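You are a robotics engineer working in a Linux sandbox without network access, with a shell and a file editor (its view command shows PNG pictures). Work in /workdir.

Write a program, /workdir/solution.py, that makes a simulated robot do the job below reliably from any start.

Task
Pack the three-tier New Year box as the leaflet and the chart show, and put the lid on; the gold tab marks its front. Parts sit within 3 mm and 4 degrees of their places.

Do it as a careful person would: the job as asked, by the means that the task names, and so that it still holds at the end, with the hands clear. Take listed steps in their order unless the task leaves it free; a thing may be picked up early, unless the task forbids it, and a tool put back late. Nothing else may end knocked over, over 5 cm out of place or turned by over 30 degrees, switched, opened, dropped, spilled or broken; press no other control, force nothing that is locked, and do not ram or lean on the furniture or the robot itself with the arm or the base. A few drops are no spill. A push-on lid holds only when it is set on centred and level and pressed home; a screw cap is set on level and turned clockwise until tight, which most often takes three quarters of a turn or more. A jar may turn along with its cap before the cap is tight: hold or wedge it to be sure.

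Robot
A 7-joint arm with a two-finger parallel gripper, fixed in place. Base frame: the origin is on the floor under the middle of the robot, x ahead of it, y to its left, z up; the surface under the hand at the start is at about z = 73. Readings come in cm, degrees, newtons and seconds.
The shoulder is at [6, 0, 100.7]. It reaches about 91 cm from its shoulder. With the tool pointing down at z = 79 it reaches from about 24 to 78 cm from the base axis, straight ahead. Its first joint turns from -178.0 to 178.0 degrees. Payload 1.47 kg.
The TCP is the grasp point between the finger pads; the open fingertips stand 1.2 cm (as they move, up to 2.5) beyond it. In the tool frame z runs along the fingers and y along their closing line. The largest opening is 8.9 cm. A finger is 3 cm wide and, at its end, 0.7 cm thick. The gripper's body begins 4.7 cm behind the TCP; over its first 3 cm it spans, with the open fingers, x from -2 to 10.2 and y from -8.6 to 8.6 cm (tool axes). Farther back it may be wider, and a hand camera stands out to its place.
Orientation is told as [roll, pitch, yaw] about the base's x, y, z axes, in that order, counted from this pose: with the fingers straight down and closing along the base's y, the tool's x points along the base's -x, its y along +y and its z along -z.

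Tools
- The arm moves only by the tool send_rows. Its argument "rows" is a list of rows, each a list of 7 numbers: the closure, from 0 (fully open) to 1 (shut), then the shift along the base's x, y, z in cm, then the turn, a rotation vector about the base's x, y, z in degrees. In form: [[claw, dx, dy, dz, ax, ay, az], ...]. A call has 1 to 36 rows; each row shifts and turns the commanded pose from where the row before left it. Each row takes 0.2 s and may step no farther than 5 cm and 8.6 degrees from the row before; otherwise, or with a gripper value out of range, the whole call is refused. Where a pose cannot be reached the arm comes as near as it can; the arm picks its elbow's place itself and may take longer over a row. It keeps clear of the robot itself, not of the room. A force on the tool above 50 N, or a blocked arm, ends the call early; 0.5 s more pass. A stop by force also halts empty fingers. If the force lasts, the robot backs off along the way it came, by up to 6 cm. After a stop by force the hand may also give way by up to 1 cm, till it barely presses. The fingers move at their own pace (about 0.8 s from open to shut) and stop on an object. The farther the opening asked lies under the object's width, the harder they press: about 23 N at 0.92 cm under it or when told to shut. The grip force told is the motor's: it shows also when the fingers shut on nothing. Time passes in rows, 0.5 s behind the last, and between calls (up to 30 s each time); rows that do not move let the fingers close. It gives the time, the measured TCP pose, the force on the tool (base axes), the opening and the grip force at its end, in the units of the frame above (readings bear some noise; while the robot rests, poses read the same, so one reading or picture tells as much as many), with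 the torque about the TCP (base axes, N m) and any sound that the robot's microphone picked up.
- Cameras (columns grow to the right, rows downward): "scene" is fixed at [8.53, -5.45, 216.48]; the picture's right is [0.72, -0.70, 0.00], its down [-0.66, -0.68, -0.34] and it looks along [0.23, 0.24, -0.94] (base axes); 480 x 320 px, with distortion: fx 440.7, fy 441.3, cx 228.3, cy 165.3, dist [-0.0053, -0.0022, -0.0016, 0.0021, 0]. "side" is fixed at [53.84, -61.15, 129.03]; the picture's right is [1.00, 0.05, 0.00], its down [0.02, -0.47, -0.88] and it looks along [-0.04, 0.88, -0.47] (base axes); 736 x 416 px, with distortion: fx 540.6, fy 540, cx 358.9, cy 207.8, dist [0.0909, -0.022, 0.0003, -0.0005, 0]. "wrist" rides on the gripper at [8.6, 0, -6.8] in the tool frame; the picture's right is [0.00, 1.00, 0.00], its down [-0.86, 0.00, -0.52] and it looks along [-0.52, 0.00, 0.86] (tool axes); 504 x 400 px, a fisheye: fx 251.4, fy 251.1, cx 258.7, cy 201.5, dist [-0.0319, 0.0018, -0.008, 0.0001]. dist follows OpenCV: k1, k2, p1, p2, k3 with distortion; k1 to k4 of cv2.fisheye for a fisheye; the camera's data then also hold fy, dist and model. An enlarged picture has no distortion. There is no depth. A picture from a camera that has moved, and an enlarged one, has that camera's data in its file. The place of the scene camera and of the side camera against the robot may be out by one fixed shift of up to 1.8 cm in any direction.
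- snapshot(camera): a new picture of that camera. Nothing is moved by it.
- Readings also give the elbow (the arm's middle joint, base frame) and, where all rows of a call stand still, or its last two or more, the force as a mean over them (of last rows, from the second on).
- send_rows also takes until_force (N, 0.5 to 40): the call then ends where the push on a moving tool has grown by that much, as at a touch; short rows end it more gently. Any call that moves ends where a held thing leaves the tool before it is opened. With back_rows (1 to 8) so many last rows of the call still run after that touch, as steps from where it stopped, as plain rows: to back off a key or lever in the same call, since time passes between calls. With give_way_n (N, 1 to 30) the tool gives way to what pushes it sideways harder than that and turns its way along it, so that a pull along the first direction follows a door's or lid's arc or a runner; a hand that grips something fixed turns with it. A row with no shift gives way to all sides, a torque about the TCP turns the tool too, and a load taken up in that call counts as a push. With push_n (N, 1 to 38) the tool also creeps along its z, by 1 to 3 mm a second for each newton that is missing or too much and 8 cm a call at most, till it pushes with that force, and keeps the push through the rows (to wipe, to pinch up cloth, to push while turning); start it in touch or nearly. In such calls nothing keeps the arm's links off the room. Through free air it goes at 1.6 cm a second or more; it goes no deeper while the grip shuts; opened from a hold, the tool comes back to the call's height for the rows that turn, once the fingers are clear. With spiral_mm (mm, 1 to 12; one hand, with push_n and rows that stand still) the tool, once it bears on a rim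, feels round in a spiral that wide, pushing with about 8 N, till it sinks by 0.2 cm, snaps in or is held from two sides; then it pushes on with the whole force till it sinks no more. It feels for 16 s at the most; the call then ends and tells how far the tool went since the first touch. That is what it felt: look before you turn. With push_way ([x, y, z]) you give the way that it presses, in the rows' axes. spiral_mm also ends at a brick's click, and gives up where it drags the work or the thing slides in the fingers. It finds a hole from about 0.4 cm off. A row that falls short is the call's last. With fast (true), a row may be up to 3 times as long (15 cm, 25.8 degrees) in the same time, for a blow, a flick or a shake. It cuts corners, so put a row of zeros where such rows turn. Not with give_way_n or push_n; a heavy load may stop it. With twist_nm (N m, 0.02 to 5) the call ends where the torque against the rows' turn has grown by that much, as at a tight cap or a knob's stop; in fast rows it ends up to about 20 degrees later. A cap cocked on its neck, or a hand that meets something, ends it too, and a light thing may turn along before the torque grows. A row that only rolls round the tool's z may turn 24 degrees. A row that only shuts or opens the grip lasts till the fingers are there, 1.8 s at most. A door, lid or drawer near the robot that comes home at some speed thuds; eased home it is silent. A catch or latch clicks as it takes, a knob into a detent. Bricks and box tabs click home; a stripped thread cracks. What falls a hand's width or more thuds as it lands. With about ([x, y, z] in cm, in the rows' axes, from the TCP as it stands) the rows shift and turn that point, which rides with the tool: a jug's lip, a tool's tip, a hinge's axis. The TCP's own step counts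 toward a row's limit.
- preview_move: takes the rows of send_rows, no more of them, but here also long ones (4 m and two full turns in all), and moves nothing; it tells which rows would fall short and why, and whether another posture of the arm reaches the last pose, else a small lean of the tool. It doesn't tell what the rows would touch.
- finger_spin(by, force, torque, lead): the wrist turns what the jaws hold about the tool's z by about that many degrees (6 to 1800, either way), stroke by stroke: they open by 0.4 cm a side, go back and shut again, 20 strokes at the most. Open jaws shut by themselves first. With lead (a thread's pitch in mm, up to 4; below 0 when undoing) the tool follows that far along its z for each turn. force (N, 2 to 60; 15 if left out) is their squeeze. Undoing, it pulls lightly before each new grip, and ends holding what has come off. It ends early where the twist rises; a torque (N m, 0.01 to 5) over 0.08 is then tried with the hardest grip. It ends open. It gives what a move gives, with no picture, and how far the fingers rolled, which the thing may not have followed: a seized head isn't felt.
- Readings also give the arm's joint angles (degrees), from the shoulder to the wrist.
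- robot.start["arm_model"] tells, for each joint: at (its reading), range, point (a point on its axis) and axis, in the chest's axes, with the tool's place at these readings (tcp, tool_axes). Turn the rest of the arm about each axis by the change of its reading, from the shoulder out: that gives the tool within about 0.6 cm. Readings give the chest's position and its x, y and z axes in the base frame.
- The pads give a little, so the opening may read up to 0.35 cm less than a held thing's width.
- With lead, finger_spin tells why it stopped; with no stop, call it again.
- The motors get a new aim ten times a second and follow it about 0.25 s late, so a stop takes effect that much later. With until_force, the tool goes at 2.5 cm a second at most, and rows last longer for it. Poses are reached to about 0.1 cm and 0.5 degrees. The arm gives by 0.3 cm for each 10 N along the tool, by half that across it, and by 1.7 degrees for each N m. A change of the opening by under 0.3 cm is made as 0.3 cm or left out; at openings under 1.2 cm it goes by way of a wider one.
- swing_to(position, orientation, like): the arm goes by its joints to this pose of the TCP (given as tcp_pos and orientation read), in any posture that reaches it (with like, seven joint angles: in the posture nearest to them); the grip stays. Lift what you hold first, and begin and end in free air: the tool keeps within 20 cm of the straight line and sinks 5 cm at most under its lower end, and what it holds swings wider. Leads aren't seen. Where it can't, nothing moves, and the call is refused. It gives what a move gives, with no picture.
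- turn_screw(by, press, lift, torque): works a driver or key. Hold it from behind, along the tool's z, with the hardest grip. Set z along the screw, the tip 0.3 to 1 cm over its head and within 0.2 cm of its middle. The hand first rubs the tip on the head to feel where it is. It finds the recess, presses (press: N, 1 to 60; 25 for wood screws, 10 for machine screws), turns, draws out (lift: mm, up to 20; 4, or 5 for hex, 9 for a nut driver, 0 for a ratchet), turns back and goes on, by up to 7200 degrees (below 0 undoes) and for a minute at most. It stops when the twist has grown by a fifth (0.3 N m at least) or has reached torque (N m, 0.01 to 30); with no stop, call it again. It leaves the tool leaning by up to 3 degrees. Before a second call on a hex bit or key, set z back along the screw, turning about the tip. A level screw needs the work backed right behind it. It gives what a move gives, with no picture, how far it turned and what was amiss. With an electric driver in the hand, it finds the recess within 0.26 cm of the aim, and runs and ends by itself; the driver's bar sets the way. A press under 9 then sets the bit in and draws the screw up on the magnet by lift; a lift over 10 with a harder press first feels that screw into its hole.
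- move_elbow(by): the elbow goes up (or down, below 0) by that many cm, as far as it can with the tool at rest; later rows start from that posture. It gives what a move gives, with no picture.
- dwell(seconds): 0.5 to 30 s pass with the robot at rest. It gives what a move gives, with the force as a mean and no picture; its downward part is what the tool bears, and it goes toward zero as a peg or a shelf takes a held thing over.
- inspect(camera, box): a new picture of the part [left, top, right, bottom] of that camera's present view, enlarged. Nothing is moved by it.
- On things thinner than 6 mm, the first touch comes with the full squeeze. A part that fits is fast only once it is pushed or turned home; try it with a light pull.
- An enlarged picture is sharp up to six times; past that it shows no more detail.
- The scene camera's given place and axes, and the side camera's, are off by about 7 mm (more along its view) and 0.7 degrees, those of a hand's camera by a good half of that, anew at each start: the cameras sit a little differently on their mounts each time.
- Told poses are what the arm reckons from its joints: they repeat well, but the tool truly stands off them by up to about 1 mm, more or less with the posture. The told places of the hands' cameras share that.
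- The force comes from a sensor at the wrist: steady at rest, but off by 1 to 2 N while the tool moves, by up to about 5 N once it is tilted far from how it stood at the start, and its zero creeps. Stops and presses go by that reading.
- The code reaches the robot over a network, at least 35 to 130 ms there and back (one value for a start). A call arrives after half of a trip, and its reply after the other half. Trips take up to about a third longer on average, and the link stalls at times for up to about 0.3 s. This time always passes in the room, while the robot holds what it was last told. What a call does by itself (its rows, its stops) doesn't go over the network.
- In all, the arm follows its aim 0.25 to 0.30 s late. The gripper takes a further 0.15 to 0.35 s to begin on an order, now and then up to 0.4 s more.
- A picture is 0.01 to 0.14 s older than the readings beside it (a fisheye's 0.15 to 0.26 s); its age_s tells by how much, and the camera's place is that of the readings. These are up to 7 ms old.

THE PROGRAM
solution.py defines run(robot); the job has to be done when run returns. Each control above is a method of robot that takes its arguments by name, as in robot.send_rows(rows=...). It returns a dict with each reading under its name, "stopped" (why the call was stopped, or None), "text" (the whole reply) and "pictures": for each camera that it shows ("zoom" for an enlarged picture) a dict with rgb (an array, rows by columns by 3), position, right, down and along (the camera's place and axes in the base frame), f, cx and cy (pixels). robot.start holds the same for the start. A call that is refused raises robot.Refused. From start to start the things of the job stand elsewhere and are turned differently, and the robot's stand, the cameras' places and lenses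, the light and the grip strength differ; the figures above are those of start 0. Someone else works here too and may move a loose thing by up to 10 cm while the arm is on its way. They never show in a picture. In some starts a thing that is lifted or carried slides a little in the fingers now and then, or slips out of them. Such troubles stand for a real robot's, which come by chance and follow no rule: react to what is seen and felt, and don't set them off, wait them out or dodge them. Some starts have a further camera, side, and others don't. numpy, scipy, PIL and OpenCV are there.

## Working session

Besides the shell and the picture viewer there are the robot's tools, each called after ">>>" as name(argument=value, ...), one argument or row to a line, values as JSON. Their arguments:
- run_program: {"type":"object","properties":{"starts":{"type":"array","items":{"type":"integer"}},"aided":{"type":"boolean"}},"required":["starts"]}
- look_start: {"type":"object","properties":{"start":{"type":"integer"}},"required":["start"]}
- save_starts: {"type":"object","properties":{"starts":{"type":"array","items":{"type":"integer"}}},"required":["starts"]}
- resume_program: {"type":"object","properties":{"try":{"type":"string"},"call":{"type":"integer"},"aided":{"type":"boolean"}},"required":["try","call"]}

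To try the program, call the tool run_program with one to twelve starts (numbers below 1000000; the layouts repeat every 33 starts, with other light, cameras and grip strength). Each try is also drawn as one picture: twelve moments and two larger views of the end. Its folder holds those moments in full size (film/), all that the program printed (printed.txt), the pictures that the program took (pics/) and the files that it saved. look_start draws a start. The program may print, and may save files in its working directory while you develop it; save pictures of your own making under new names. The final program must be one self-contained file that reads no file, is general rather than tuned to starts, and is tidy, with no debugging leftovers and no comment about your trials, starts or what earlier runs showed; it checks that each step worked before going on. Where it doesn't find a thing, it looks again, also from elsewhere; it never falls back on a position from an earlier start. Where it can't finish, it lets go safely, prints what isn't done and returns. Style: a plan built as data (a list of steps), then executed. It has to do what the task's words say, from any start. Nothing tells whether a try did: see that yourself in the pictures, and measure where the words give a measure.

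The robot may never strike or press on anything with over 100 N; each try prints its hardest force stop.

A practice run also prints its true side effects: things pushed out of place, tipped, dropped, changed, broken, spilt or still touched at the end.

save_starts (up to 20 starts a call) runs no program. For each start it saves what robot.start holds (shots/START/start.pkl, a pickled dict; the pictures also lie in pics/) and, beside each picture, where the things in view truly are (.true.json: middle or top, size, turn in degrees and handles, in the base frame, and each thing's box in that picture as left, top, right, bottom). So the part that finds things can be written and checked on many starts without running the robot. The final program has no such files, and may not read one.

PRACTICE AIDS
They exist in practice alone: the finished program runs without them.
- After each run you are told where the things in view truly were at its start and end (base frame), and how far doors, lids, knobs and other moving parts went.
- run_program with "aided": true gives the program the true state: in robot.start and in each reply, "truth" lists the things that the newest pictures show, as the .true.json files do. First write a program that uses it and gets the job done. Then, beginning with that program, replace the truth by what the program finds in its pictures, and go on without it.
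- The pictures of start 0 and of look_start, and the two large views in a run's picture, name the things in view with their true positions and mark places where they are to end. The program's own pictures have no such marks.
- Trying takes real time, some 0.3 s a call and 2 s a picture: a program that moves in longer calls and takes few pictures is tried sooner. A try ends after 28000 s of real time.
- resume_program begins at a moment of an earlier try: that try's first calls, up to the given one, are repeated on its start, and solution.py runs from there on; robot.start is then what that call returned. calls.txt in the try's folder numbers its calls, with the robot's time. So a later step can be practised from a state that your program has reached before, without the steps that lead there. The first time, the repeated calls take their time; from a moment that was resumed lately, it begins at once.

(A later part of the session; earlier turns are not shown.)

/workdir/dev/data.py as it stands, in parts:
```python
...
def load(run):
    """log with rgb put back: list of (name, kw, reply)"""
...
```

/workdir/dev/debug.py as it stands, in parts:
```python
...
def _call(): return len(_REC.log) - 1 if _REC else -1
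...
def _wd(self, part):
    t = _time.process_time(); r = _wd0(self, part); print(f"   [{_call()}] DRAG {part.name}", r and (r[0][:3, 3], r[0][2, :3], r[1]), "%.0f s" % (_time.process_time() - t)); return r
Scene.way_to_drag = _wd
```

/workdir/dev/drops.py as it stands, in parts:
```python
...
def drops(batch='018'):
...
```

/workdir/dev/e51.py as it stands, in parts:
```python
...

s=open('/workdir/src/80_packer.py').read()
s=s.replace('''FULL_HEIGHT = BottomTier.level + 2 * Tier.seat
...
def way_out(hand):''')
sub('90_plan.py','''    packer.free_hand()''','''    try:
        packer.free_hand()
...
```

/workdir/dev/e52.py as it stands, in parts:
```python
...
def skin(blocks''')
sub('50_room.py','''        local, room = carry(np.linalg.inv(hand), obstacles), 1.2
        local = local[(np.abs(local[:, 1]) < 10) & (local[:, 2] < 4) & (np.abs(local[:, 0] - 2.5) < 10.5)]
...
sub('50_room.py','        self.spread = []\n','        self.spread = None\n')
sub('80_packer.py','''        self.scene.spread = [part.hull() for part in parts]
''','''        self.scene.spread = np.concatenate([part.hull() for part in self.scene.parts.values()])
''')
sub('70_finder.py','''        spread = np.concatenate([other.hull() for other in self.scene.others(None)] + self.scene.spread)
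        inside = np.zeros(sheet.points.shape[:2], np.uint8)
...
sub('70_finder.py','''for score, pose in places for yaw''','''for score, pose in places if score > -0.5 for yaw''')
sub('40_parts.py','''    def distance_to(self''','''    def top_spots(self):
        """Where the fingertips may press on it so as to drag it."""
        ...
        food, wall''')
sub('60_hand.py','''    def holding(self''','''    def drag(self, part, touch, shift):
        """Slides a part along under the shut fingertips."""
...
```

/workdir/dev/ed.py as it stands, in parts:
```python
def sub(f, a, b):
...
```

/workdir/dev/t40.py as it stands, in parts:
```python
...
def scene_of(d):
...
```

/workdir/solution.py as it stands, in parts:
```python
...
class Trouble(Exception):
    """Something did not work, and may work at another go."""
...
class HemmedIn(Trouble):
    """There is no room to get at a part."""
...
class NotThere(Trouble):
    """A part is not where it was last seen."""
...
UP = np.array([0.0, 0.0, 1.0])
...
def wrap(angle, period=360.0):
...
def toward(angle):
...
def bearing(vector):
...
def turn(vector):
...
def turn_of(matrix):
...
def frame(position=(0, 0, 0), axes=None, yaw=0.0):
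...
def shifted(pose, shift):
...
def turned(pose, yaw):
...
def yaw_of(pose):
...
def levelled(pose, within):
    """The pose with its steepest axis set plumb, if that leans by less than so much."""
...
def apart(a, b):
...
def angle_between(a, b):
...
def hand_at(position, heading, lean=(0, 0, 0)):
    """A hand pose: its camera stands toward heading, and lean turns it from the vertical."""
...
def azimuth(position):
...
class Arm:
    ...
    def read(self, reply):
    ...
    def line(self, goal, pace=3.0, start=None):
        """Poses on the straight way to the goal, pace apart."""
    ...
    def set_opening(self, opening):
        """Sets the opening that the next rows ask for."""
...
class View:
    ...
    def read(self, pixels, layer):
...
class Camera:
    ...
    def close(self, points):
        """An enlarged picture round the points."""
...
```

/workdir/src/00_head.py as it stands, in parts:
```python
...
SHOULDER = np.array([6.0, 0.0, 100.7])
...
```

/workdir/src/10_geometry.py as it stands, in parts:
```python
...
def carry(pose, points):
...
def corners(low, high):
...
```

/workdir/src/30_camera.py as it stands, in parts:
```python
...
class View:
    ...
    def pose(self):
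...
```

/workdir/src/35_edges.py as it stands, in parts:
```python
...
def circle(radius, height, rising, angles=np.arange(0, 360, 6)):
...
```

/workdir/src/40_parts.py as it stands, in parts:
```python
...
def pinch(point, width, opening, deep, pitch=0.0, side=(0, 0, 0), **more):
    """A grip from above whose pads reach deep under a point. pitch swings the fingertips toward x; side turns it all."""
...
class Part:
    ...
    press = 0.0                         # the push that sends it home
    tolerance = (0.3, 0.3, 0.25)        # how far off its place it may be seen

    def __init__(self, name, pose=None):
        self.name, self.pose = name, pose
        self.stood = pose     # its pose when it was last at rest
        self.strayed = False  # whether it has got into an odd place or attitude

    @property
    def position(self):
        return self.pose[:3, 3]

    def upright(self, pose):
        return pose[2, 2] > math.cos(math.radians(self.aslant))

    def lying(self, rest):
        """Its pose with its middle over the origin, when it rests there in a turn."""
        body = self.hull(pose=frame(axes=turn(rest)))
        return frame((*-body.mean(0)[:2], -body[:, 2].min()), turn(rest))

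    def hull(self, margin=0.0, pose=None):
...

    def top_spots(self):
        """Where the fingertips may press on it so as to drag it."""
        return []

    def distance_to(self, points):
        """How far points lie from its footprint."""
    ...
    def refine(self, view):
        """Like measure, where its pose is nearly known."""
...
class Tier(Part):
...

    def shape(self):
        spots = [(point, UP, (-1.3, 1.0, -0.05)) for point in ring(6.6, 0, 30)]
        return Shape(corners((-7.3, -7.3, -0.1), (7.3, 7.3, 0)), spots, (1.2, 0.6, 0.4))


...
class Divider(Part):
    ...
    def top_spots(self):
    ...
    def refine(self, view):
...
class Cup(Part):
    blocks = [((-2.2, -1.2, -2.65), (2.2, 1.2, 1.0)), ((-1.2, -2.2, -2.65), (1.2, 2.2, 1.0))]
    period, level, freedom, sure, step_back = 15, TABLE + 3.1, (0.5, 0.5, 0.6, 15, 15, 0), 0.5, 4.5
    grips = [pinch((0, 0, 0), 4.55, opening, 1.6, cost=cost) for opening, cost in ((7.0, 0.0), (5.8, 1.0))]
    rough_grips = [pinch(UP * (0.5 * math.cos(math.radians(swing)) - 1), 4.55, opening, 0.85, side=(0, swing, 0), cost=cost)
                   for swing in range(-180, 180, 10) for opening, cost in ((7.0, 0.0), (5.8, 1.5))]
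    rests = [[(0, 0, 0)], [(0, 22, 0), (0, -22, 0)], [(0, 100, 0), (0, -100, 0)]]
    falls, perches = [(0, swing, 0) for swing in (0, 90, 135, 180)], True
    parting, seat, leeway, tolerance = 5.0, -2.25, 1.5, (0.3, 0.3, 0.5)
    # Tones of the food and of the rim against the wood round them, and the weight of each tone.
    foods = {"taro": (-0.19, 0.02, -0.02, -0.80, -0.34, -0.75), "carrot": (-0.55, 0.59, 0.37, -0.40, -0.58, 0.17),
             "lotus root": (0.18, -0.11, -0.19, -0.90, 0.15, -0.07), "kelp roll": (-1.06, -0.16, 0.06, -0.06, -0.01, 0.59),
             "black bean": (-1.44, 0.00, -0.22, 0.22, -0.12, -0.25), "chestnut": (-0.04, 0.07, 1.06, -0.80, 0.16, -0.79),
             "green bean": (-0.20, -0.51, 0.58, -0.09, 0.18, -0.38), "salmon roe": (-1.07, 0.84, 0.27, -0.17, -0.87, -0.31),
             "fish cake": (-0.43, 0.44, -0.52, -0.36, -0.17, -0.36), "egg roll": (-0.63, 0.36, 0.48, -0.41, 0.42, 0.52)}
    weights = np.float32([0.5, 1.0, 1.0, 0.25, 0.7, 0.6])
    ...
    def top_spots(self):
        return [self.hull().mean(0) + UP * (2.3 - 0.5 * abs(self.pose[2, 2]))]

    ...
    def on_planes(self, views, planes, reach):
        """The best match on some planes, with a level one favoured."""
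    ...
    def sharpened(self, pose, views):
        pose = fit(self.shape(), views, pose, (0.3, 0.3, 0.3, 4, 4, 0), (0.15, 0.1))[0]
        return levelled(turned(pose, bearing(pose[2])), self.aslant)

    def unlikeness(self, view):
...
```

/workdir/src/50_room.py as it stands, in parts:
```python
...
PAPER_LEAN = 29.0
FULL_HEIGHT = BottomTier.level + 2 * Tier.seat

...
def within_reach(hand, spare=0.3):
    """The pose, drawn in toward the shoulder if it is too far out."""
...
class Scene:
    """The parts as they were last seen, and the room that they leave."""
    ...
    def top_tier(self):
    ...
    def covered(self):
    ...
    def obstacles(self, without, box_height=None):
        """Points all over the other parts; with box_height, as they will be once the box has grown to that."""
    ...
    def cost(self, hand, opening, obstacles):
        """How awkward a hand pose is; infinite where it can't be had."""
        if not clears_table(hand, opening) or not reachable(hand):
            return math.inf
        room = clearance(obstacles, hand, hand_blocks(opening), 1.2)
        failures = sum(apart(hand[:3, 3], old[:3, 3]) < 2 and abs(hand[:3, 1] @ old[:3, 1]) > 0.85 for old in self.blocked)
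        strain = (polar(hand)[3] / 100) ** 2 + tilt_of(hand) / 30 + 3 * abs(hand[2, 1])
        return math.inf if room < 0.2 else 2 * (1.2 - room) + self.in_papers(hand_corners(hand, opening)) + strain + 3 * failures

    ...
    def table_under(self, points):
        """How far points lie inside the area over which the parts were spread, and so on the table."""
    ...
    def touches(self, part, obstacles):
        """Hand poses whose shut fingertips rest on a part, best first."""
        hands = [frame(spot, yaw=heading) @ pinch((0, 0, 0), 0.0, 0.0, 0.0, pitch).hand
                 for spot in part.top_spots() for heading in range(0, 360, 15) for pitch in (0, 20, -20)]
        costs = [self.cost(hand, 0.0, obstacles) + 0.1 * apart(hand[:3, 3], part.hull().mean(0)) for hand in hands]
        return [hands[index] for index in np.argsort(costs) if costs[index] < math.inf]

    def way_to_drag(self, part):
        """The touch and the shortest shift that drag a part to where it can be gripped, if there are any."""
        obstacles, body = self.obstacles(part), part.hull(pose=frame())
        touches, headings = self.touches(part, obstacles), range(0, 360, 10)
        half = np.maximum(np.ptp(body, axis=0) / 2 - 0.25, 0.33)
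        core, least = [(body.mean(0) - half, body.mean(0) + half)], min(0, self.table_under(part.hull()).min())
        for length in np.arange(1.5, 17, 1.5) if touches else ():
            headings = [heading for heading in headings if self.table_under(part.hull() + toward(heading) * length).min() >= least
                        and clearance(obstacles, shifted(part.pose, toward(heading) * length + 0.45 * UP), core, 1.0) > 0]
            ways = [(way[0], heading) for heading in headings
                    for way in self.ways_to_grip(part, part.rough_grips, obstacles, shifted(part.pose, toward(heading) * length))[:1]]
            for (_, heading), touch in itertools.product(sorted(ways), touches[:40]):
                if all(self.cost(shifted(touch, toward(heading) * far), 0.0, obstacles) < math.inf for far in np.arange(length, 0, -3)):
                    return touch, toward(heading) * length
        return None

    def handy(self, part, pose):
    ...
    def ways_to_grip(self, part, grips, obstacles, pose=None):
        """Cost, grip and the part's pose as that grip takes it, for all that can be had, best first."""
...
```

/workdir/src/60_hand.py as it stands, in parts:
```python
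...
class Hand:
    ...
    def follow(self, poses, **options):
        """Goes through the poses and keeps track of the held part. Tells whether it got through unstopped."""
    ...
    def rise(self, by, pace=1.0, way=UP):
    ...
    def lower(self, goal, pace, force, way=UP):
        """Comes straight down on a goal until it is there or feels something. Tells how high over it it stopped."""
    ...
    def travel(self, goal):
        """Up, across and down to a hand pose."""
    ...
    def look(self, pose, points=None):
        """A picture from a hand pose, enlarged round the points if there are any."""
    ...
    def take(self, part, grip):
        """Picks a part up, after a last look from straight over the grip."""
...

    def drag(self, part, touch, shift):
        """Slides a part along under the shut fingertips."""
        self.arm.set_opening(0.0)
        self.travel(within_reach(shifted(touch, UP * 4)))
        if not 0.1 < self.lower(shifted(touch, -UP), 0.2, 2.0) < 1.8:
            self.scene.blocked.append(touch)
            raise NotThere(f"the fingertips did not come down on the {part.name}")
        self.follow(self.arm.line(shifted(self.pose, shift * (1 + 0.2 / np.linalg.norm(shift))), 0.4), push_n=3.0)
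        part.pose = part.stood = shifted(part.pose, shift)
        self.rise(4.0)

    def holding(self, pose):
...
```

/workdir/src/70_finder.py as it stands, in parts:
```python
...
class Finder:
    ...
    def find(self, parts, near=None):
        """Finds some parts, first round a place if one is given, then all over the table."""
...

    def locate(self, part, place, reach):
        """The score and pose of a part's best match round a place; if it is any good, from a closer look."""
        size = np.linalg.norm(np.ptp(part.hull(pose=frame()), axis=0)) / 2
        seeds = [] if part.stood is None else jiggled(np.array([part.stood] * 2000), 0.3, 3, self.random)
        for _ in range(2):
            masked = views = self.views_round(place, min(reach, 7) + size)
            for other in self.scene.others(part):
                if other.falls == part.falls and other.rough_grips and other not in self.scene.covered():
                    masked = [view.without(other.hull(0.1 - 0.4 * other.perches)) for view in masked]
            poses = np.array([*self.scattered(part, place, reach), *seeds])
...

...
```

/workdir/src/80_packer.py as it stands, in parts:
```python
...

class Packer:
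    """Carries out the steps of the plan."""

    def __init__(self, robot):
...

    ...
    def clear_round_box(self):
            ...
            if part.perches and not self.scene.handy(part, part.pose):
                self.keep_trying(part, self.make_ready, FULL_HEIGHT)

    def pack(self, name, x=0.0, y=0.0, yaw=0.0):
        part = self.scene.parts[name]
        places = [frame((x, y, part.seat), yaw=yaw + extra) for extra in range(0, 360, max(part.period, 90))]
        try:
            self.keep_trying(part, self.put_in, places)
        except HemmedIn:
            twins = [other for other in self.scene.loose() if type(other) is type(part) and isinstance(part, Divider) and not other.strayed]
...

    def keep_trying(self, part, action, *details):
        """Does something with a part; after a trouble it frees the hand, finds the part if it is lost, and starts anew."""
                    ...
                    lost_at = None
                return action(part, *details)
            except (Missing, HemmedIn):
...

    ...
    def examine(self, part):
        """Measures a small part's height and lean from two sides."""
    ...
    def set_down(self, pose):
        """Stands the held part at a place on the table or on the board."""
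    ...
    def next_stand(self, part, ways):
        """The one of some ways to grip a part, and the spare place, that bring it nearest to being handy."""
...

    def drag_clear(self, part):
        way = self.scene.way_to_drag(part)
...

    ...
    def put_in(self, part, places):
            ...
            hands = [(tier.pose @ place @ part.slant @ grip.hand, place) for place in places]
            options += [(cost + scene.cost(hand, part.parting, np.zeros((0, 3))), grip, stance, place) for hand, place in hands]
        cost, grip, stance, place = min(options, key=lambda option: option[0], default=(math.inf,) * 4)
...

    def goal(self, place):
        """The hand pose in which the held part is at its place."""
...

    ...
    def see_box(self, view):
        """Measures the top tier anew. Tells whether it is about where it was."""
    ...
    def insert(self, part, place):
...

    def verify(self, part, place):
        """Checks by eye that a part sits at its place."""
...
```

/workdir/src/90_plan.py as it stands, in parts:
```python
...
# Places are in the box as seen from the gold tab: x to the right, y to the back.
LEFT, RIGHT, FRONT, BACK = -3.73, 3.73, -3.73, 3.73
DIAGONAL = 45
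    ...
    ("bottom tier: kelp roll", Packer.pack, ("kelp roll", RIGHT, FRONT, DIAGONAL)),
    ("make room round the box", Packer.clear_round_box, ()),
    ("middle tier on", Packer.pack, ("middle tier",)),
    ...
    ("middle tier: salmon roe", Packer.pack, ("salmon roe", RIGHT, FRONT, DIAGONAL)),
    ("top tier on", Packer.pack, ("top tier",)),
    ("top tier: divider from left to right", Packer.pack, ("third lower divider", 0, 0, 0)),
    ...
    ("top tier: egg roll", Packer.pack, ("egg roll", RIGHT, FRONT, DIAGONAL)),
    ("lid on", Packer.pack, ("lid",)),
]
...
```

View /workdir/view/m.png

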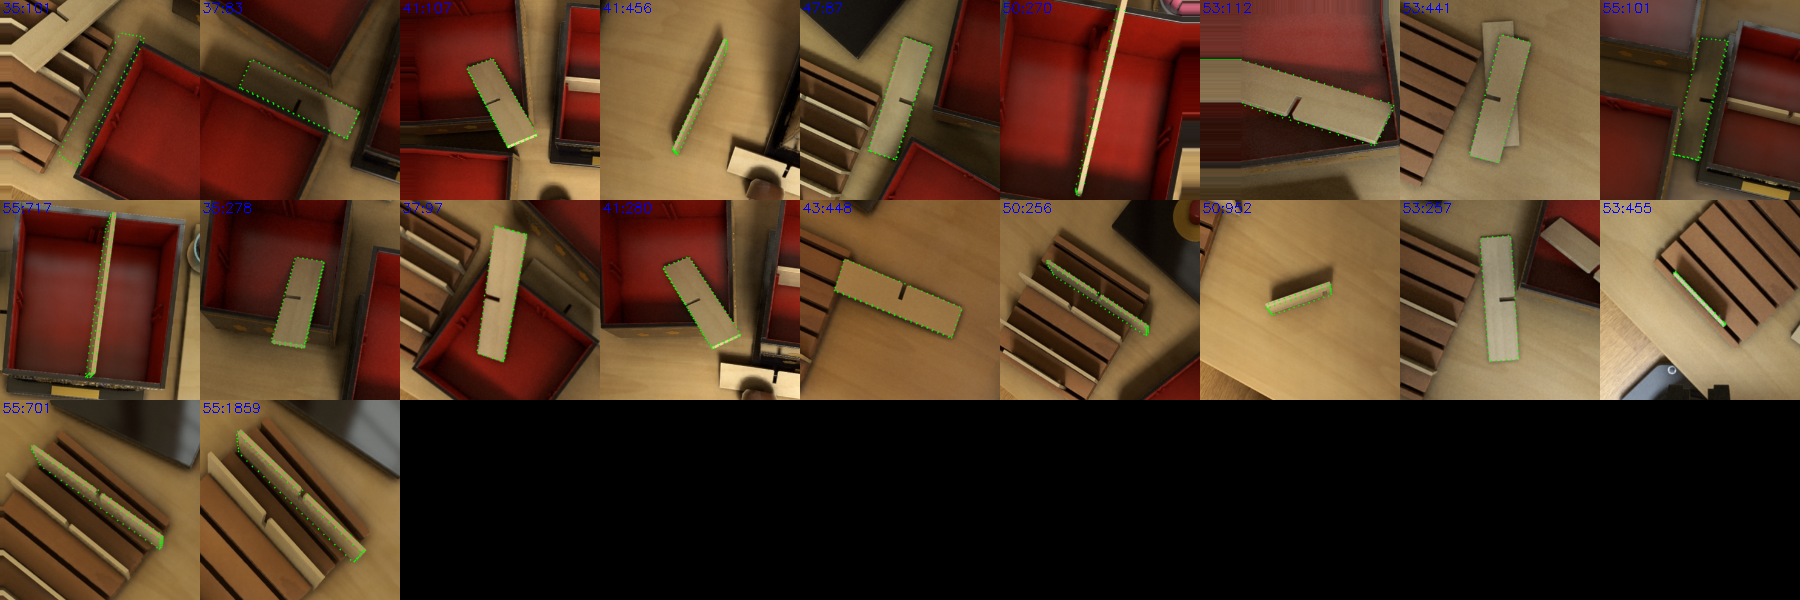

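```bash
tail -n +8 /tmp/bash_jobs.1000/b46e6de4b95f/stdout
```

```text
35 441 26s score 0.59 false 0.18 [51.3 29.5 75.4] tilt 0 None 
41 163 24s score 0.48 false 0.18 [56.9 27.3 75.7] tilt 152 (array([-0.1,  0.1,  0.1]), 150) 
41 234 26s score 0.62 false 0.19 [70.9 32.5 75. ] tilt 180 None 
43 161 26s score 0.43 false 0.2 [36.8 37.8 76.9] tilt 12 (array([-0. ,  0.1, -0. ]), 0) in box
43 420 25s score 0.70 false 0.18 [42.  33.5 82.1] tilt 0 None in box
43 525 25s score 0.80 false 0.12 [61.7  5.1 76. ] tilt 0 None 
50 131 26s score 0.69 false 0.17 [49.5 -8.1 75.9] tilt 0 (array([0.1, 0. , 0.1]), 0) 
50 847 25s score 0.47 false 0.15 [43.4  5.3 75.1] tilt 0 (array([0.1, 0.1, 0.3]), 0) 
53 132 24s score 0.76 false 0.18 [ 42.2 -24.8  75.8] tilt 0 (array([0.1, 0. , 0. ]), 0) 
53 479 23s score 0.38 false 0.32 [ 64.  -63.1  74.9] tilt 0 None 
55 136 24s score 0.52 false 0.21 [55.  21.6 75.8] tilt 0 (array([0.1, 0.1, 0. ]), 0) 
55 1389 24s score 0.50 false 0.19 [42.4 31.9 82.7] tilt 136 None in box
37 116 25s score 0.80 false 0.18 [ 61.8 -22.2  75.9] tilt 0 (array([-0. ,  0.1,  0.1]), 0) 
37 165 25s score 0.45 false 0.18 [51.6  7.5 77.3] tilt 154 (array([-0. ,  0.1, -0.1]), 90) in box
41 182 25s score 0.42 false 0.19 [31.8 28.8 75.3] tilt 90 (array([ 0. ,  0.1, -0. ]), 90) 
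41 710 25s score 0.47 false 0.19 [32.  18.3 74.9] tilt 0 None 
43 219 25s score 0.42 false 0.22 [61.9  9.6 76. ] tilt 180 (array([-0. ,  0.1,  0.2]), 180) 
43 504 24s score 0.58 false 0.14 [38.5 39.8 87.6] tilt 0 None in box
47 164 24s score 0.45 false 0.21 [51.2 -8.8 77.2] tilt 147 (array([ 0. , -0.2, -0. ]), 136) in box
50 150 25s score 0.77 false 0.16 [ 59.  -34.4  75.9] tilt 0 (array([0.2, 0. , 0.1]), 0) 
50 970 23s score 0.48 false 0.16 [75.3  2.5 74.9] tilt 0 None 
53 413 25s score 0.64 false 0.18 [ 47.  -22.6  75.8] tilt 17 None 
53 498 25s score 0.63 false 0.21 [ 46.9 -13.8  89. ] tilt 0 None in box
55 174 24s score 0.79 false 0.18 [40.1 29.7 77.3] tilt 12 (array([0.1, 0. , 0.4]), 0) in box
55 1791 25s score 0.64 false 0.16 [57.1 30.1 75.6] tilt 12 None 
```

View /workdir/view/m.png

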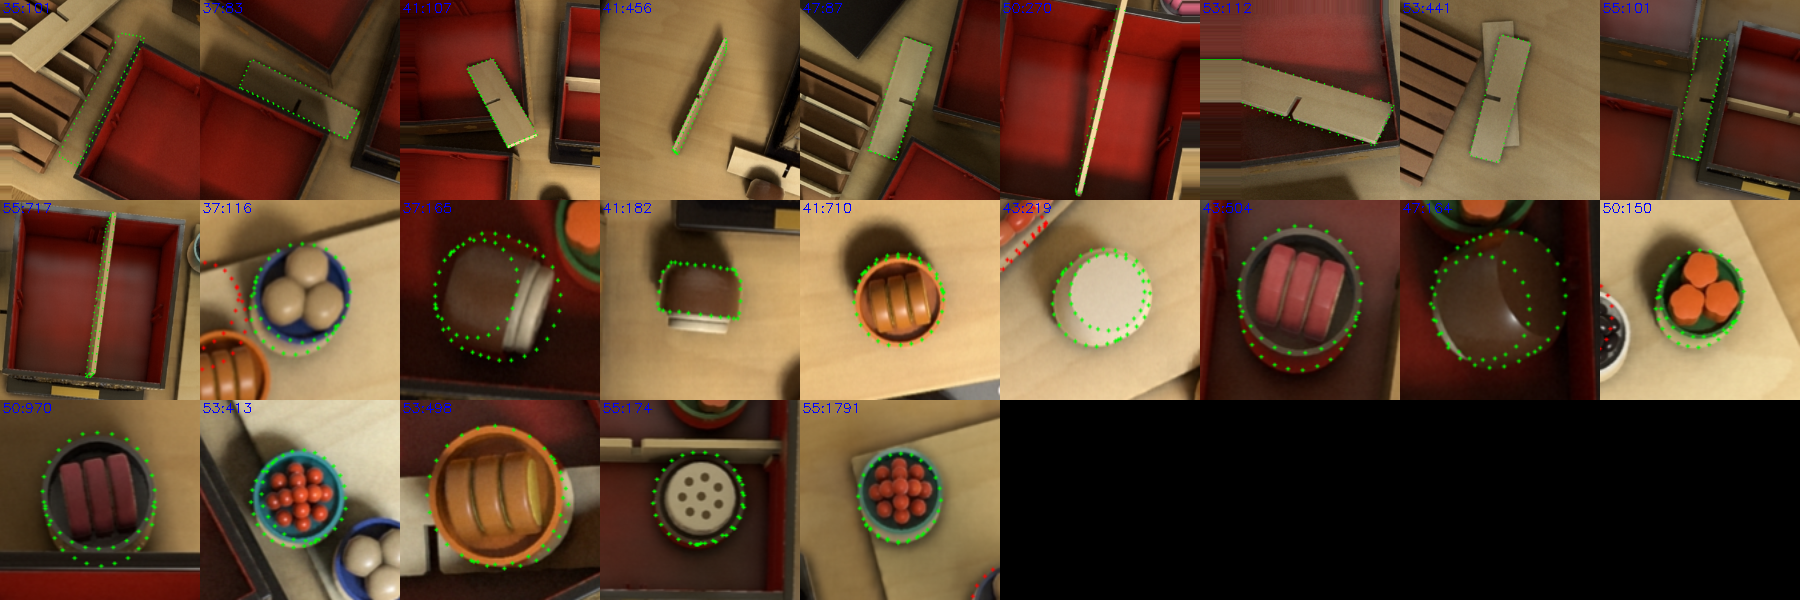

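```bash
cat /tmp/a.txt | tail -8; cat /tmp/bash_jobs.1000/b46e6de4b95f/stderr | tail; ls -la /tmp/t40_*.pkl; free -m
```

```text
43 420 25s score 0.70 false 0.18 [42.  33.5 82.1] tilt 0 None in box
43 525 25s score 0.80 false 0.12 [61.7  5.1 76. ] tilt 0 None 
50 131 26s score 0.69 false 0.17 [49.5 -8.1 75.9] tilt 0 (array([0.1, 0. , 0.1]), 0) 
50 847 25s score 0.47 false 0.15 [43.4  5.3 75.1] tilt 0 (array([0.1, 0.1, 0.3]), 0) 
53 132 24s score 0.76 false 0.18 [ 42.2 -24.8  75.8] tilt 0 (array([0.1, 0. , 0. ]), 0) 
53 479 23s score 0.38 false 0.32 [ 64.  -63.1  74.9] tilt 0 None 
55 136 24s score 0.52 false 0.21 [55.  21.6 75.8] tilt 0 (array([0.1, 0.1, 0. ]), 0) 
55 1389 24s score 0.50 false 0.19 [42.4 31.9 82.7] tilt 136 None in box
-rw-r--r-- 1 agent agent 1200582 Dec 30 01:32 /tmp/t40_0.pkl
-rw-r--r-- 1 agent agent 1560720 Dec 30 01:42 /tmp/t40_1.pkl
-rw-r--r-- 1 agent agent    2597 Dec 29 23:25 /tmp/t40_Cup0.pkl
-rw-r--r-- 1 agent agent    2596 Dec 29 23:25 /tmp/t40_Cup1.pkl
-rw-r--r-- 1 agent agent    2027 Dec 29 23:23 /tmp/t40_Divider0.pkl
-rw-r--r-- 1 agent agent    2032 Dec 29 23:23 /tmp/t40_Divider1.pkl
               total        used        free      shared  buff/cache   available
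Mem:            3984         373        3572          13         261        3611
Swap:              0           0           0
```

```bash
cd /workdir/dev && cat > t47.py <<'E'
from t40 import *
class H: pass
for d in drops():
    if (d['run'],d['call']) not in (('37',83),('47',87),('55',101)): continue
    sc=scene_of(d); sc.packed=[sc.parts[n] for n in d['packed']]; sc.spread=np.concatenate([p.hull() for p in sc.parts.values()])
    part=KIND[d['kind']](d['name']); part.pose=pickle.load(open(f"/tmp/loc_{d['run']}_{d['call']}.pkl",'rb')); sc.parts[part.name]=part
    pickle.dump(([(type(p).__name__,p.name,p.pose) for p in sc.parts.values()],d['packed'],part.name),open(f"/tmp/lane_{d['run']}.pkl",'wb'))
E
python3 t47.py; cat > t48.py <<'E'
from off import *
import time
KIND={k.__name__:k for k in (Tier,BottomTier,Lid,Rack,Tray,Cup,Divider,CrossDivider,ShortDivider)}
ims=[]
for r in ('37','47','55'):
    P,packed,name=pickle.load(open(f'/tmp/lane_{r}.pkl','rb')); sc=Scene(); sc.parts={n:KIND[k](n,p) for k,n,p in P}; sc.packed=[sc.parts[n] for n in packed]
    sc.spread=np.concatenate([p.hull() for p in sc.parts.values()]); part=sc.parts[name]; ob=sc.obstacles(part); t0=time.time()
    T=sc.touches(part,ob); print(r,len(T),np.round(part.pose[2],2),'table',sc.table_under(part.hull()).min(),'%.1fs'%(time.time()-t0))
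    w=sc.way_to_drag(part); print('   ',w and (np.round(w[0][:3,3],1),np.round(w[1],1).tolist()),'%.1fs'%(time.time()-t0))
    im=np.full((600,600,3),255,np.uint8); c=part.position; px=lambda p: np.int32((p[...,:2]-c[:2])*10+300)
    for p in sc.parts.values():
        for b in p.blocks: cv2.polylines(im,[cv2.convexHull(px(carry(p.pose,corners(*b))))],True,(0,0,255) if p is part else (0,0,0))
    cv2.polylines(im,[cv2.convexHull(px(sc.spread))],True,(255,0,0)); cv2.circle(im,tuple(px(SHOULDER)),5,(0,150,0),-1); ims.append(im)
cv2.imwrite('/workdir/view/m.png',np.hstack(ims))
E
python3 t48.py
```

```text
37 14 [ 0.   -1.   -0.   73.34] table 16.267454625233313 1.7s
    None 7.4s
47 252 [-0.    1.    0.   73.35] table 12.13210615411051 1.3s
    None 8.3s
55 0 [-4.000e-02  9.300e-01 -3.600e-01  7.344e+01] table 12.194133242783522 2.1s
    None 4.0s
```

View /workdir/view/m.png

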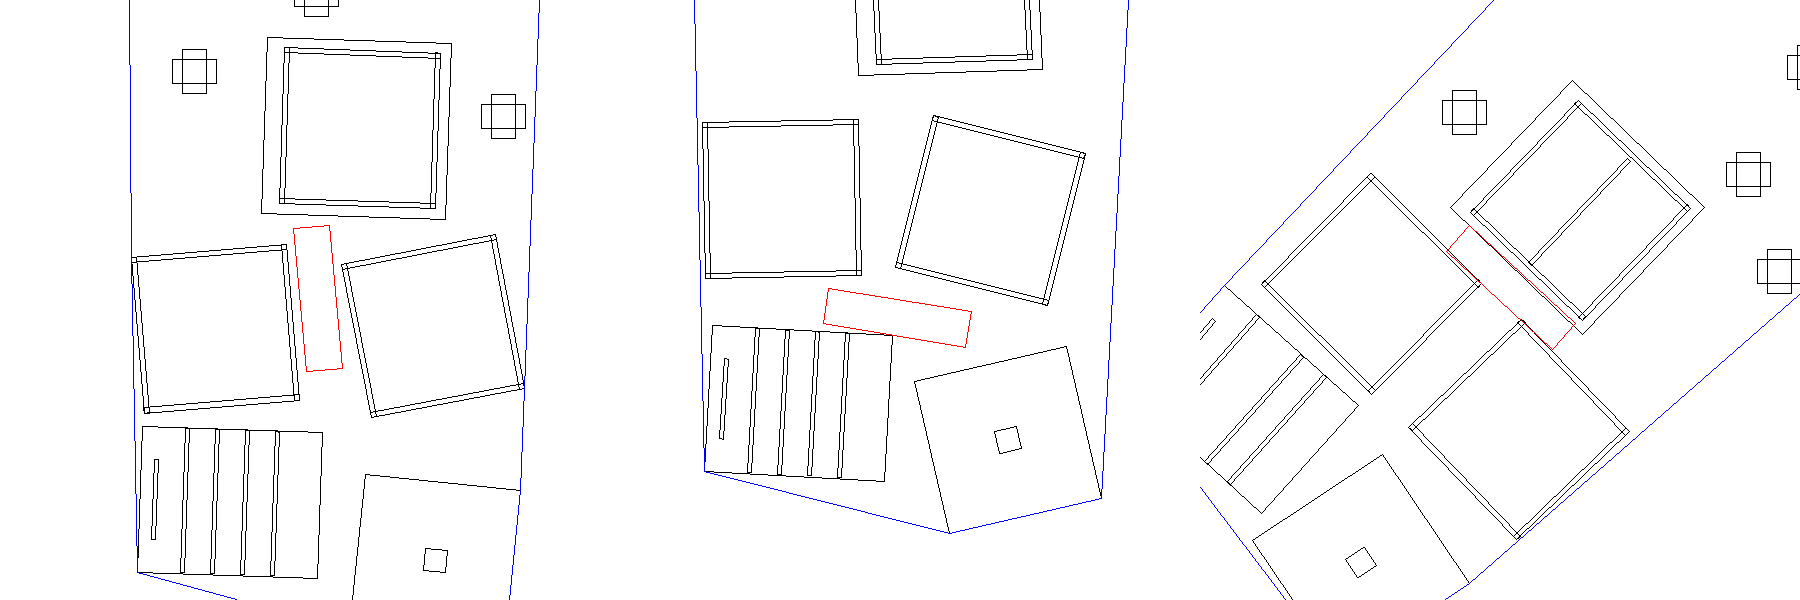

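```bash
cd /workdir/dev && cat > /tmp/e.py <<'E'
from ed import sub
# parts
sub('40_parts.py','''        self.strayed = False  # whether it has got into an odd place or attitude
''','''        self.strayed = False  # whether it has got into an odd place or attitude
        self.places = []      # its poses in the tier that takes it, each as good as the others
''')
sub('40_parts.py','''    def upright(self, pose):''','''    @property
    def middle(self):
        return self.hull().mean(0)

    def upright(self, pose):''')
sub('40_parts.py','''    rests = [[(0, 0, 0)], [(0, 22, 0), (0, -22, 0)], [(0, 100, 0), (0, -100, 0)]]
''','''    snug_grip = pinch((0, 0, 0), 4.55, 5.05, 1.6)
    rests = [[(0, 0, 0)], [(0, 22, 0), (0, -22, 0)], [(0, 100, 0), (0, -100, 0)], [(0, 180, 0)]]
''')
sub('40_parts.py','''        return [self.hull().mean(0) + UP * (2.3 - 0.5 * abs(self.pose[2, 2]))]''','''        return [self.middle + UP * (2.3 - 0.5 * abs(self.pose[2, 2]))]''')
sub('40_parts.py','''        return levelled(turned(pose, bearing(pose[2])), self.aslant)
''','''        if pose[2, 2] > 0.9:
            pose = self.on_planes(views, [pose] + [shifted(levelled(pose, 90), UP * up) for up in (-0.3, 0, 0.3)], 0.6)[0]
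        return levelled(turned(pose, bearing(pose[2])), self.aslant)
''')
sub('40_parts.py','''    def shape(self):
        spots = [((side * x, side * y, z), UP''','''    def top_spots(self):
        return carry(self.pose, [(-4.2, 0.7, 1.6), (4.2, -0.7, 1.6)])

    def shape(self):
        spots = [((side * x, side * y, z), UP''')
# scene
sub('50_room.py','''        return math.inf if room < 0.2 else''','''        return math.inf if room < 0.2 or failures > 1 else''')
sub('50_room.py','''0.1 * apart(hand[:3, 3], part.hull().mean(0))''','''0.1 * apart(hand[:3, 3], part.middle)''')
sub('50_room.py','''        """The touch and the shortest shift that drag a part to where it can be gripped, if there are any."""''','''        """The touch that drags a part to the nearest pose in which it can be gripped, and that pose, if there is one."""''')
sub('50_room.py','''                    return touch, toward(heading) * length
        return None
''','''                    return touch, shifted(part.pose, toward(heading) * length)
        return None

    def way_to_nudge(self, part, goal):
        """The touch that drags a part to a goal near by, on the spot that has farthest to go, and the goal."""
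        obstacles, change = self.obstacles(part), goal @ np.linalg.inv(part.pose)
        touches = [touch for touch in self.touches(part, obstacles) if self.cost(change @ touch, 0.0, obstacles) < math.inf]
        return (max(touches, key=lambda touch: round(apart((change @ touch)[:3, 3], touch[:3, 3]) * 3)), goal) if touches else None

    def cell_of(self, part):
        """The middle of the compartment that a cup has fallen into, if it has."""
        x, y, _ = carry(np.linalg.inv(self.top_tier.pose), part.middle)
        if isinstance(part, Cup) and max(abs(x), abs(y)) < 7.3:
            return self.top_tier.pose @ frame((math.copysign(CELL, x), math.copysign(CELL, y), Cup.seat))
        return None

    def centred(self, cup, cell):
        """A cup's pose when moved to the middle of a compartment, leaning along a diagonal if at all."""
        yaw = 0 if abs(cup.pose[2, 2]) > 0.98 else wrap(yaw_of(cell) + 45 - bearing(cup.pose[:3, 2]), 90)
        return frame((*cell[:2, 3], cup.middle[2]), yaw=yaw) @ frame(-cup.middle) @ cup.pose

    def ways_out_of(self, cell, cup):
        """Like ways_to_grip, for a cup in a compartment. The fingers only just fit into two of its corners."""
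        ways = []
        for hand in (turned(cell, yaw) @ cup.snug_grip.hand for yaw in range(45, 360, 90)):
            x, y, _ = (cup.middle - cell[:3, 3]) @ hand[:3, :3]
            if abs(x) < 0.8 and abs(y) < 0.22 and abs(cup.pose[:3, 2] @ hand[:3, 1]) < 0.2 and cup.middle[2] < cell[2, 3] + 0.5:
                grip = replace(cup.snug_grip, hand=np.linalg.inv(cup.pose) @ hand)
                ways.append((self.cost(hand, grip.opening, NOTHING) + 10 * abs(y), grip, cup.pose))
        return [way for way in ways if way[0] < math.inf]

    def place_taken(self, part):
        """The one of its places in the top tier that a part lies at, or near enough to be dragged to, if any."""
        place = min(part.places, key=lambda place: angle_between(self.top_tier.pose @ place, part.pose))
        off = np.linalg.inv(self.top_tier.pose @ place) @ part.pose
        reach = (2.2, 2.2, 0.7) if part.perches else part.tolerance
        return place if part.upright(off) and (np.abs(off[:3, 3]) < reach).all() and (part.perches or abs(yaw_of(off)) < 4) else None
''')
sub('50_room.py','''FULL_HEIGHT =''','''NOTHING = np.zeros((0, 3))
CELL = 3.73  # how far the middles of the compartments lie off the box's
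FULL_HEIGHT =''')
sub('90_plan.py','-3.73, 3.73, -3.73, 3.73','-CELL, CELL, -CELL, CELL')
# hand
sub('60_hand.py','''    def drag(self, part, touch, shift):
        """Slides a part along under the shut fingertips."""
        self.arm.set_opening(0.0)
        self.travel(within_reach(shifted(touch, UP * 4)))
        if not 0.1 < self.lower(shifted(touch, -UP), 0.2, 2.0) < 1.8:
            self.scene.blocked.append(touch)
            raise NotThere(f"the fingertips did not come down on the {part.name}")
        self.follow(self.arm.line(shifted(self.pose, shift * (1 + 0.2 / np.linalg.norm(shift))), 0.4), push_n=3.0)
        part.pose = part.stood = shifted(part.pose, shift)
        self.rise(4.0)
''','''    def drag(self, part, touch, goal):
        """Slides a part to a goal under the shut fingertips."""
        self.arm.set_opening(0.0)
        self.travel(within_reach(shifted(touch, UP * 4)))
        if self.lower(shifted(touch, UP), 0.3, 3.0) > 0.3 or self.lower(shifted(touch, -1.2 * UP), 0.07, 2.0) < 0.1:
            self.scene.blocked.append(touch)
            raise NotThere(f"the fingertips did not come down on the {part.name}")
        self.follow(self.arm.line(goal @ np.linalg.inv(part.pose) @ self.pose, 0.3), push_n=3.0)
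        part.pose = part.stood = goal
        self.rise(4.0)
''')
s=open('/workdir/src/80_packer.py').read()
s=s.replace('part.hull().mean(0)','part.middle').replace('np.zeros((0, 3))','NOTHING')
open('/workdir/src/80_packer.py','w').write(s)
sub('80_packer.py','''        places = [frame((x, y, part.seat), yaw=yaw + extra) for extra in range(0, 360, max(part.period, 90))]
        try:
            self.keep_trying(part, self.put_in, places)
''','''        part.places = [frame((x, y, part.seat), yaw=yaw + extra) for extra in range(0, 360, max(part.period, 90))]
        try:
            self.keep_trying(part, self.put_in)
''')
sub('80_packer.py','''    def keep_trying(self''','''    def check_tier(self):
        """Checks that the food in the top tier still sits at its places, and puts right what doesn't."""
        packed = self.scene.packed
        for part in [part for part in packed if part.perches and part not in self.scene.covered()]:
            packed.remove(part)
            self.keep_trying(part, self.put_in)
            packed.append(part)

    def keep_trying(self''')
i=s.index('    def drag_clear(self'); s=open('/workdir/src/80_packer.py').read(); i=s.index('    def drag_clear(self'); j=s.index('    def goal(self')
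s=s[:i]+'''    def drag(self, part, way):
        if not way:
            raise HemmedIn(f"there is no room to grip the {part.name}")
        self.hand.drag(part, *way)

    def is_ready(self, part, box_height=None):
        """Whether a part can be gripped for packing as it stands."""
        if part.perches and not part.strayed:
            self.examine(part)
        ways = part.upright(part.pose) and self.scene.ways_to_grip(part, part.grips, self.scene.obstacles(part, box_height))
        return bool(ways) or not part.rough_grips

    def improve(self, part):
        """Takes a part that is far off, hemmed in, aslant or fallen over one move toward standing upright at a spare place."""
        scene, cell = self.scene, self.scene.cell_of(part)
        ways = scene.ways_to_grip(part, part.rough_grips, scene.obstacles(part)) or cell is not None and scene.ways_out_of(cell, part)
        if ways:
            grip, part.pose, place = self.next_stand(part, ways)
            self.hand.take(part, grip)
            self.set_down(place)
        else:
            self.drag(part, scene.way_to_drag(part) if cell is None else scene.way_to_nudge(part, scene.centred(part, cell)))
        if part.strayed or not ways:
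            self.finder.confirm(part)

    def bring_out(self, part):
        for _ in range(MOVES):
            if self.is_ready(part, FULL_HEIGHT):
                return
            self.improve(part)
        raise Trouble(f"the {part.name} does not stand up")

    def put_in(self, part):
        """Brings a part to its place in the top tier, from wherever it lies, and checks that it sits there."""
        for _ in range(MOVES):
            place = self.scene.place_taken(part)
            if place is not None:
                if self.sits_right(part, place):
                    return
                if not part.perches:
                    raise NotThere(f"the {part.name} does not sit right")
                self.drag(part, self.scene.way_to_nudge(part, part.turned_like(self.scene.top_tier.pose @ place)))
            elif self.is_ready(part):
                self.carry_in(part)
            else:
                self.improve(part)
        raise Trouble(f"the {part.name} does not come to its place")

    def carry_in(self, part):
        scene, tier = self.scene, self.scene.top_tier
        options = []
        for cost, grip, stance in scene.ways_to_grip(part, part.grips, scene.obstacles(part))[:12]:
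            hands = [(tier.pose @ place @ part.slant @ grip.hand, place) for place in part.places]
            options += [(cost + scene.cost(hand, part.parting, NOTHING), grip, stance, place) for hand, place in hands]
        cost, grip, stance, place = min(options, key=lambda option: option[0], default=(math.inf,) * 4)
        if cost == math.inf:
            raise NotThere(f"there is no way to grip the {part.name}")
        part.pose = stance
        self.hand.take(part, grip)
        self.insert(part, place)
        part.pose = part.stood = tier.pose @ place
        part.strayed = False

'''+s[j:]
i=s.index('    def verify(self')
s=s[:i]+'''    def sits_right(self, part, place):
        """Checks by eye, from up to three sides, whether a part sits at its place. Raises NotThere if it isn't seen."""
        hand, tier, sightings = self.hand, self.scene.top_tier, []
        height, expected = max(tier.position[2], part.position[2]) + 9, part.pose
        for heading in azimuth(part.position) + np.array([0, -60, 60]):
            view = hand.look(within_reach(hand_at((*(expected[:3, 3] - 3 * toward(heading))[:2], height), heading)))
            part.pose = expected
            if not part.aside:
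                self.see_box(view)
                view = hand.camera.close(part.hull(1.2))
            pose, support = part.refine(view)
            off = np.linalg.inv(tier.pose @ place) @ pose
            print(f"{part.name}: off {np.round(off[:3, 3], 2)} turn {np.round(turn_of(off[:3, :3]), 1)} support {support:.2f}")
            sightings.append((support, pose))
            if support > 0.8 * part.sure and part.fits(off):
                part.pose = turned(pose, -yaw_of(place)) if isinstance(part, Tier) else pose
                return True
        support, part.pose = max(sightings, key=lambda sighting: sighting[0])
        if support < 0.8 * part.sure:
            raise NotThere(f"the {part.name} is not at its place")
        return False
'''
s=s.replace("self.keep_trying(part, self.make_ready, FULL_HEIGHT)","self.keep_trying(part, self.bring_out)").replace("def keep_trying(self, part, action, *details):","def keep_trying(self, part, action):").replace("return action(part, *details)","return action(part)")
s=s.replace('''

class Packer:''','''
MOVES = 12  # how many moves a part may need to get to its place


class Packer:''')
open('/workdir/src/80_packer.py','w').write(s)
sub('40_parts.py','''    def lying(self, rest):''','''    def fits(self, off):
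        """Whether a pose, counted from its place, is near enough to that."""
        return (np.abs(off[:3, 3]) < self.tolerance).all() and (self.period < 90 or abs(yaw_of(off)) < 3.5)

    def turned_like(self, place):
        """Its pose when slid to a place, turned no more than it has to."""
        return frame((*place[:2, 3], self.position[2]), turn(UP * wrap(yaw_of(place) - yaw_of(self.pose), self.period)) @ self.pose[:3, :3])

    def lying(self, rest):''')
sub('70_finder.py','''    def locate(self, part, place, reach):''','''    def confirm(self, part):
        """Measures a part that has just been set down or dragged. One that stands on end shows too little from above."""
        if np.ptp(part.hull()[:, 2]) < 7:
            self.find([part], part.middle)

    def locate(self, part, place, reach):''')
sub('90_plan.py','''    ("make room round''','''    ("bottom tier: check", Packer.check_tier, ()),
    ("make room round''')
sub('90_plan.py','''    ("top tier on"''','''    ("middle tier: check", Packer.check_tier, ()),
    ("top tier on"''')
sub('90_plan.py','''    ("lid on"''','''    ("top tier: check", Packer.check_tier, ()),
    ("lid on"''')
s=open('debug.py').read()
s=s.replace("r and (r[0][:3, 3], r[0][2, :3], r[1])","r and (r[0][:3, 3], r[0][2, :3], r[1][:3, 3] - part.position)")
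s+='''_wn0 = Scene.way_to_nudge
def _wn(self, part, goal):
    r = _wn0(self, part, goal); print(f"   [{_call()}] NUDGE {part.name}", r and (r[0][:3, 3], r[0][2, :3]), goal[:3, 3] - part.position, "turn %.0f" % angle_between(goal, part.pose)); return r
Scene.way_to_nudge = _wn
'''
open('debug.py','w').write(s)
E
PYTHONPATH=. python3 /tmp/e.py; sed -n 1,200p ../src/80_packer.py | head -20 >/dev/null; cd ..; cat > dev/cfg.py <<'E'
_RATE, _FIRST, _SEED, _GO_ON = {"Cup": 0.7}, 0.3, 1, False
_SKIP = ["tier", "second", "third", "short", "tray", "lid", "bean", "chestnut", "roe", "fish", "egg"]
E
dev/build.sh dev/debug.py dev/cfg.py dev/inject.py dev/state.py; python3 -m pyflakes solution.py | head
```

```text
python3.13: No module named pyflakes
```

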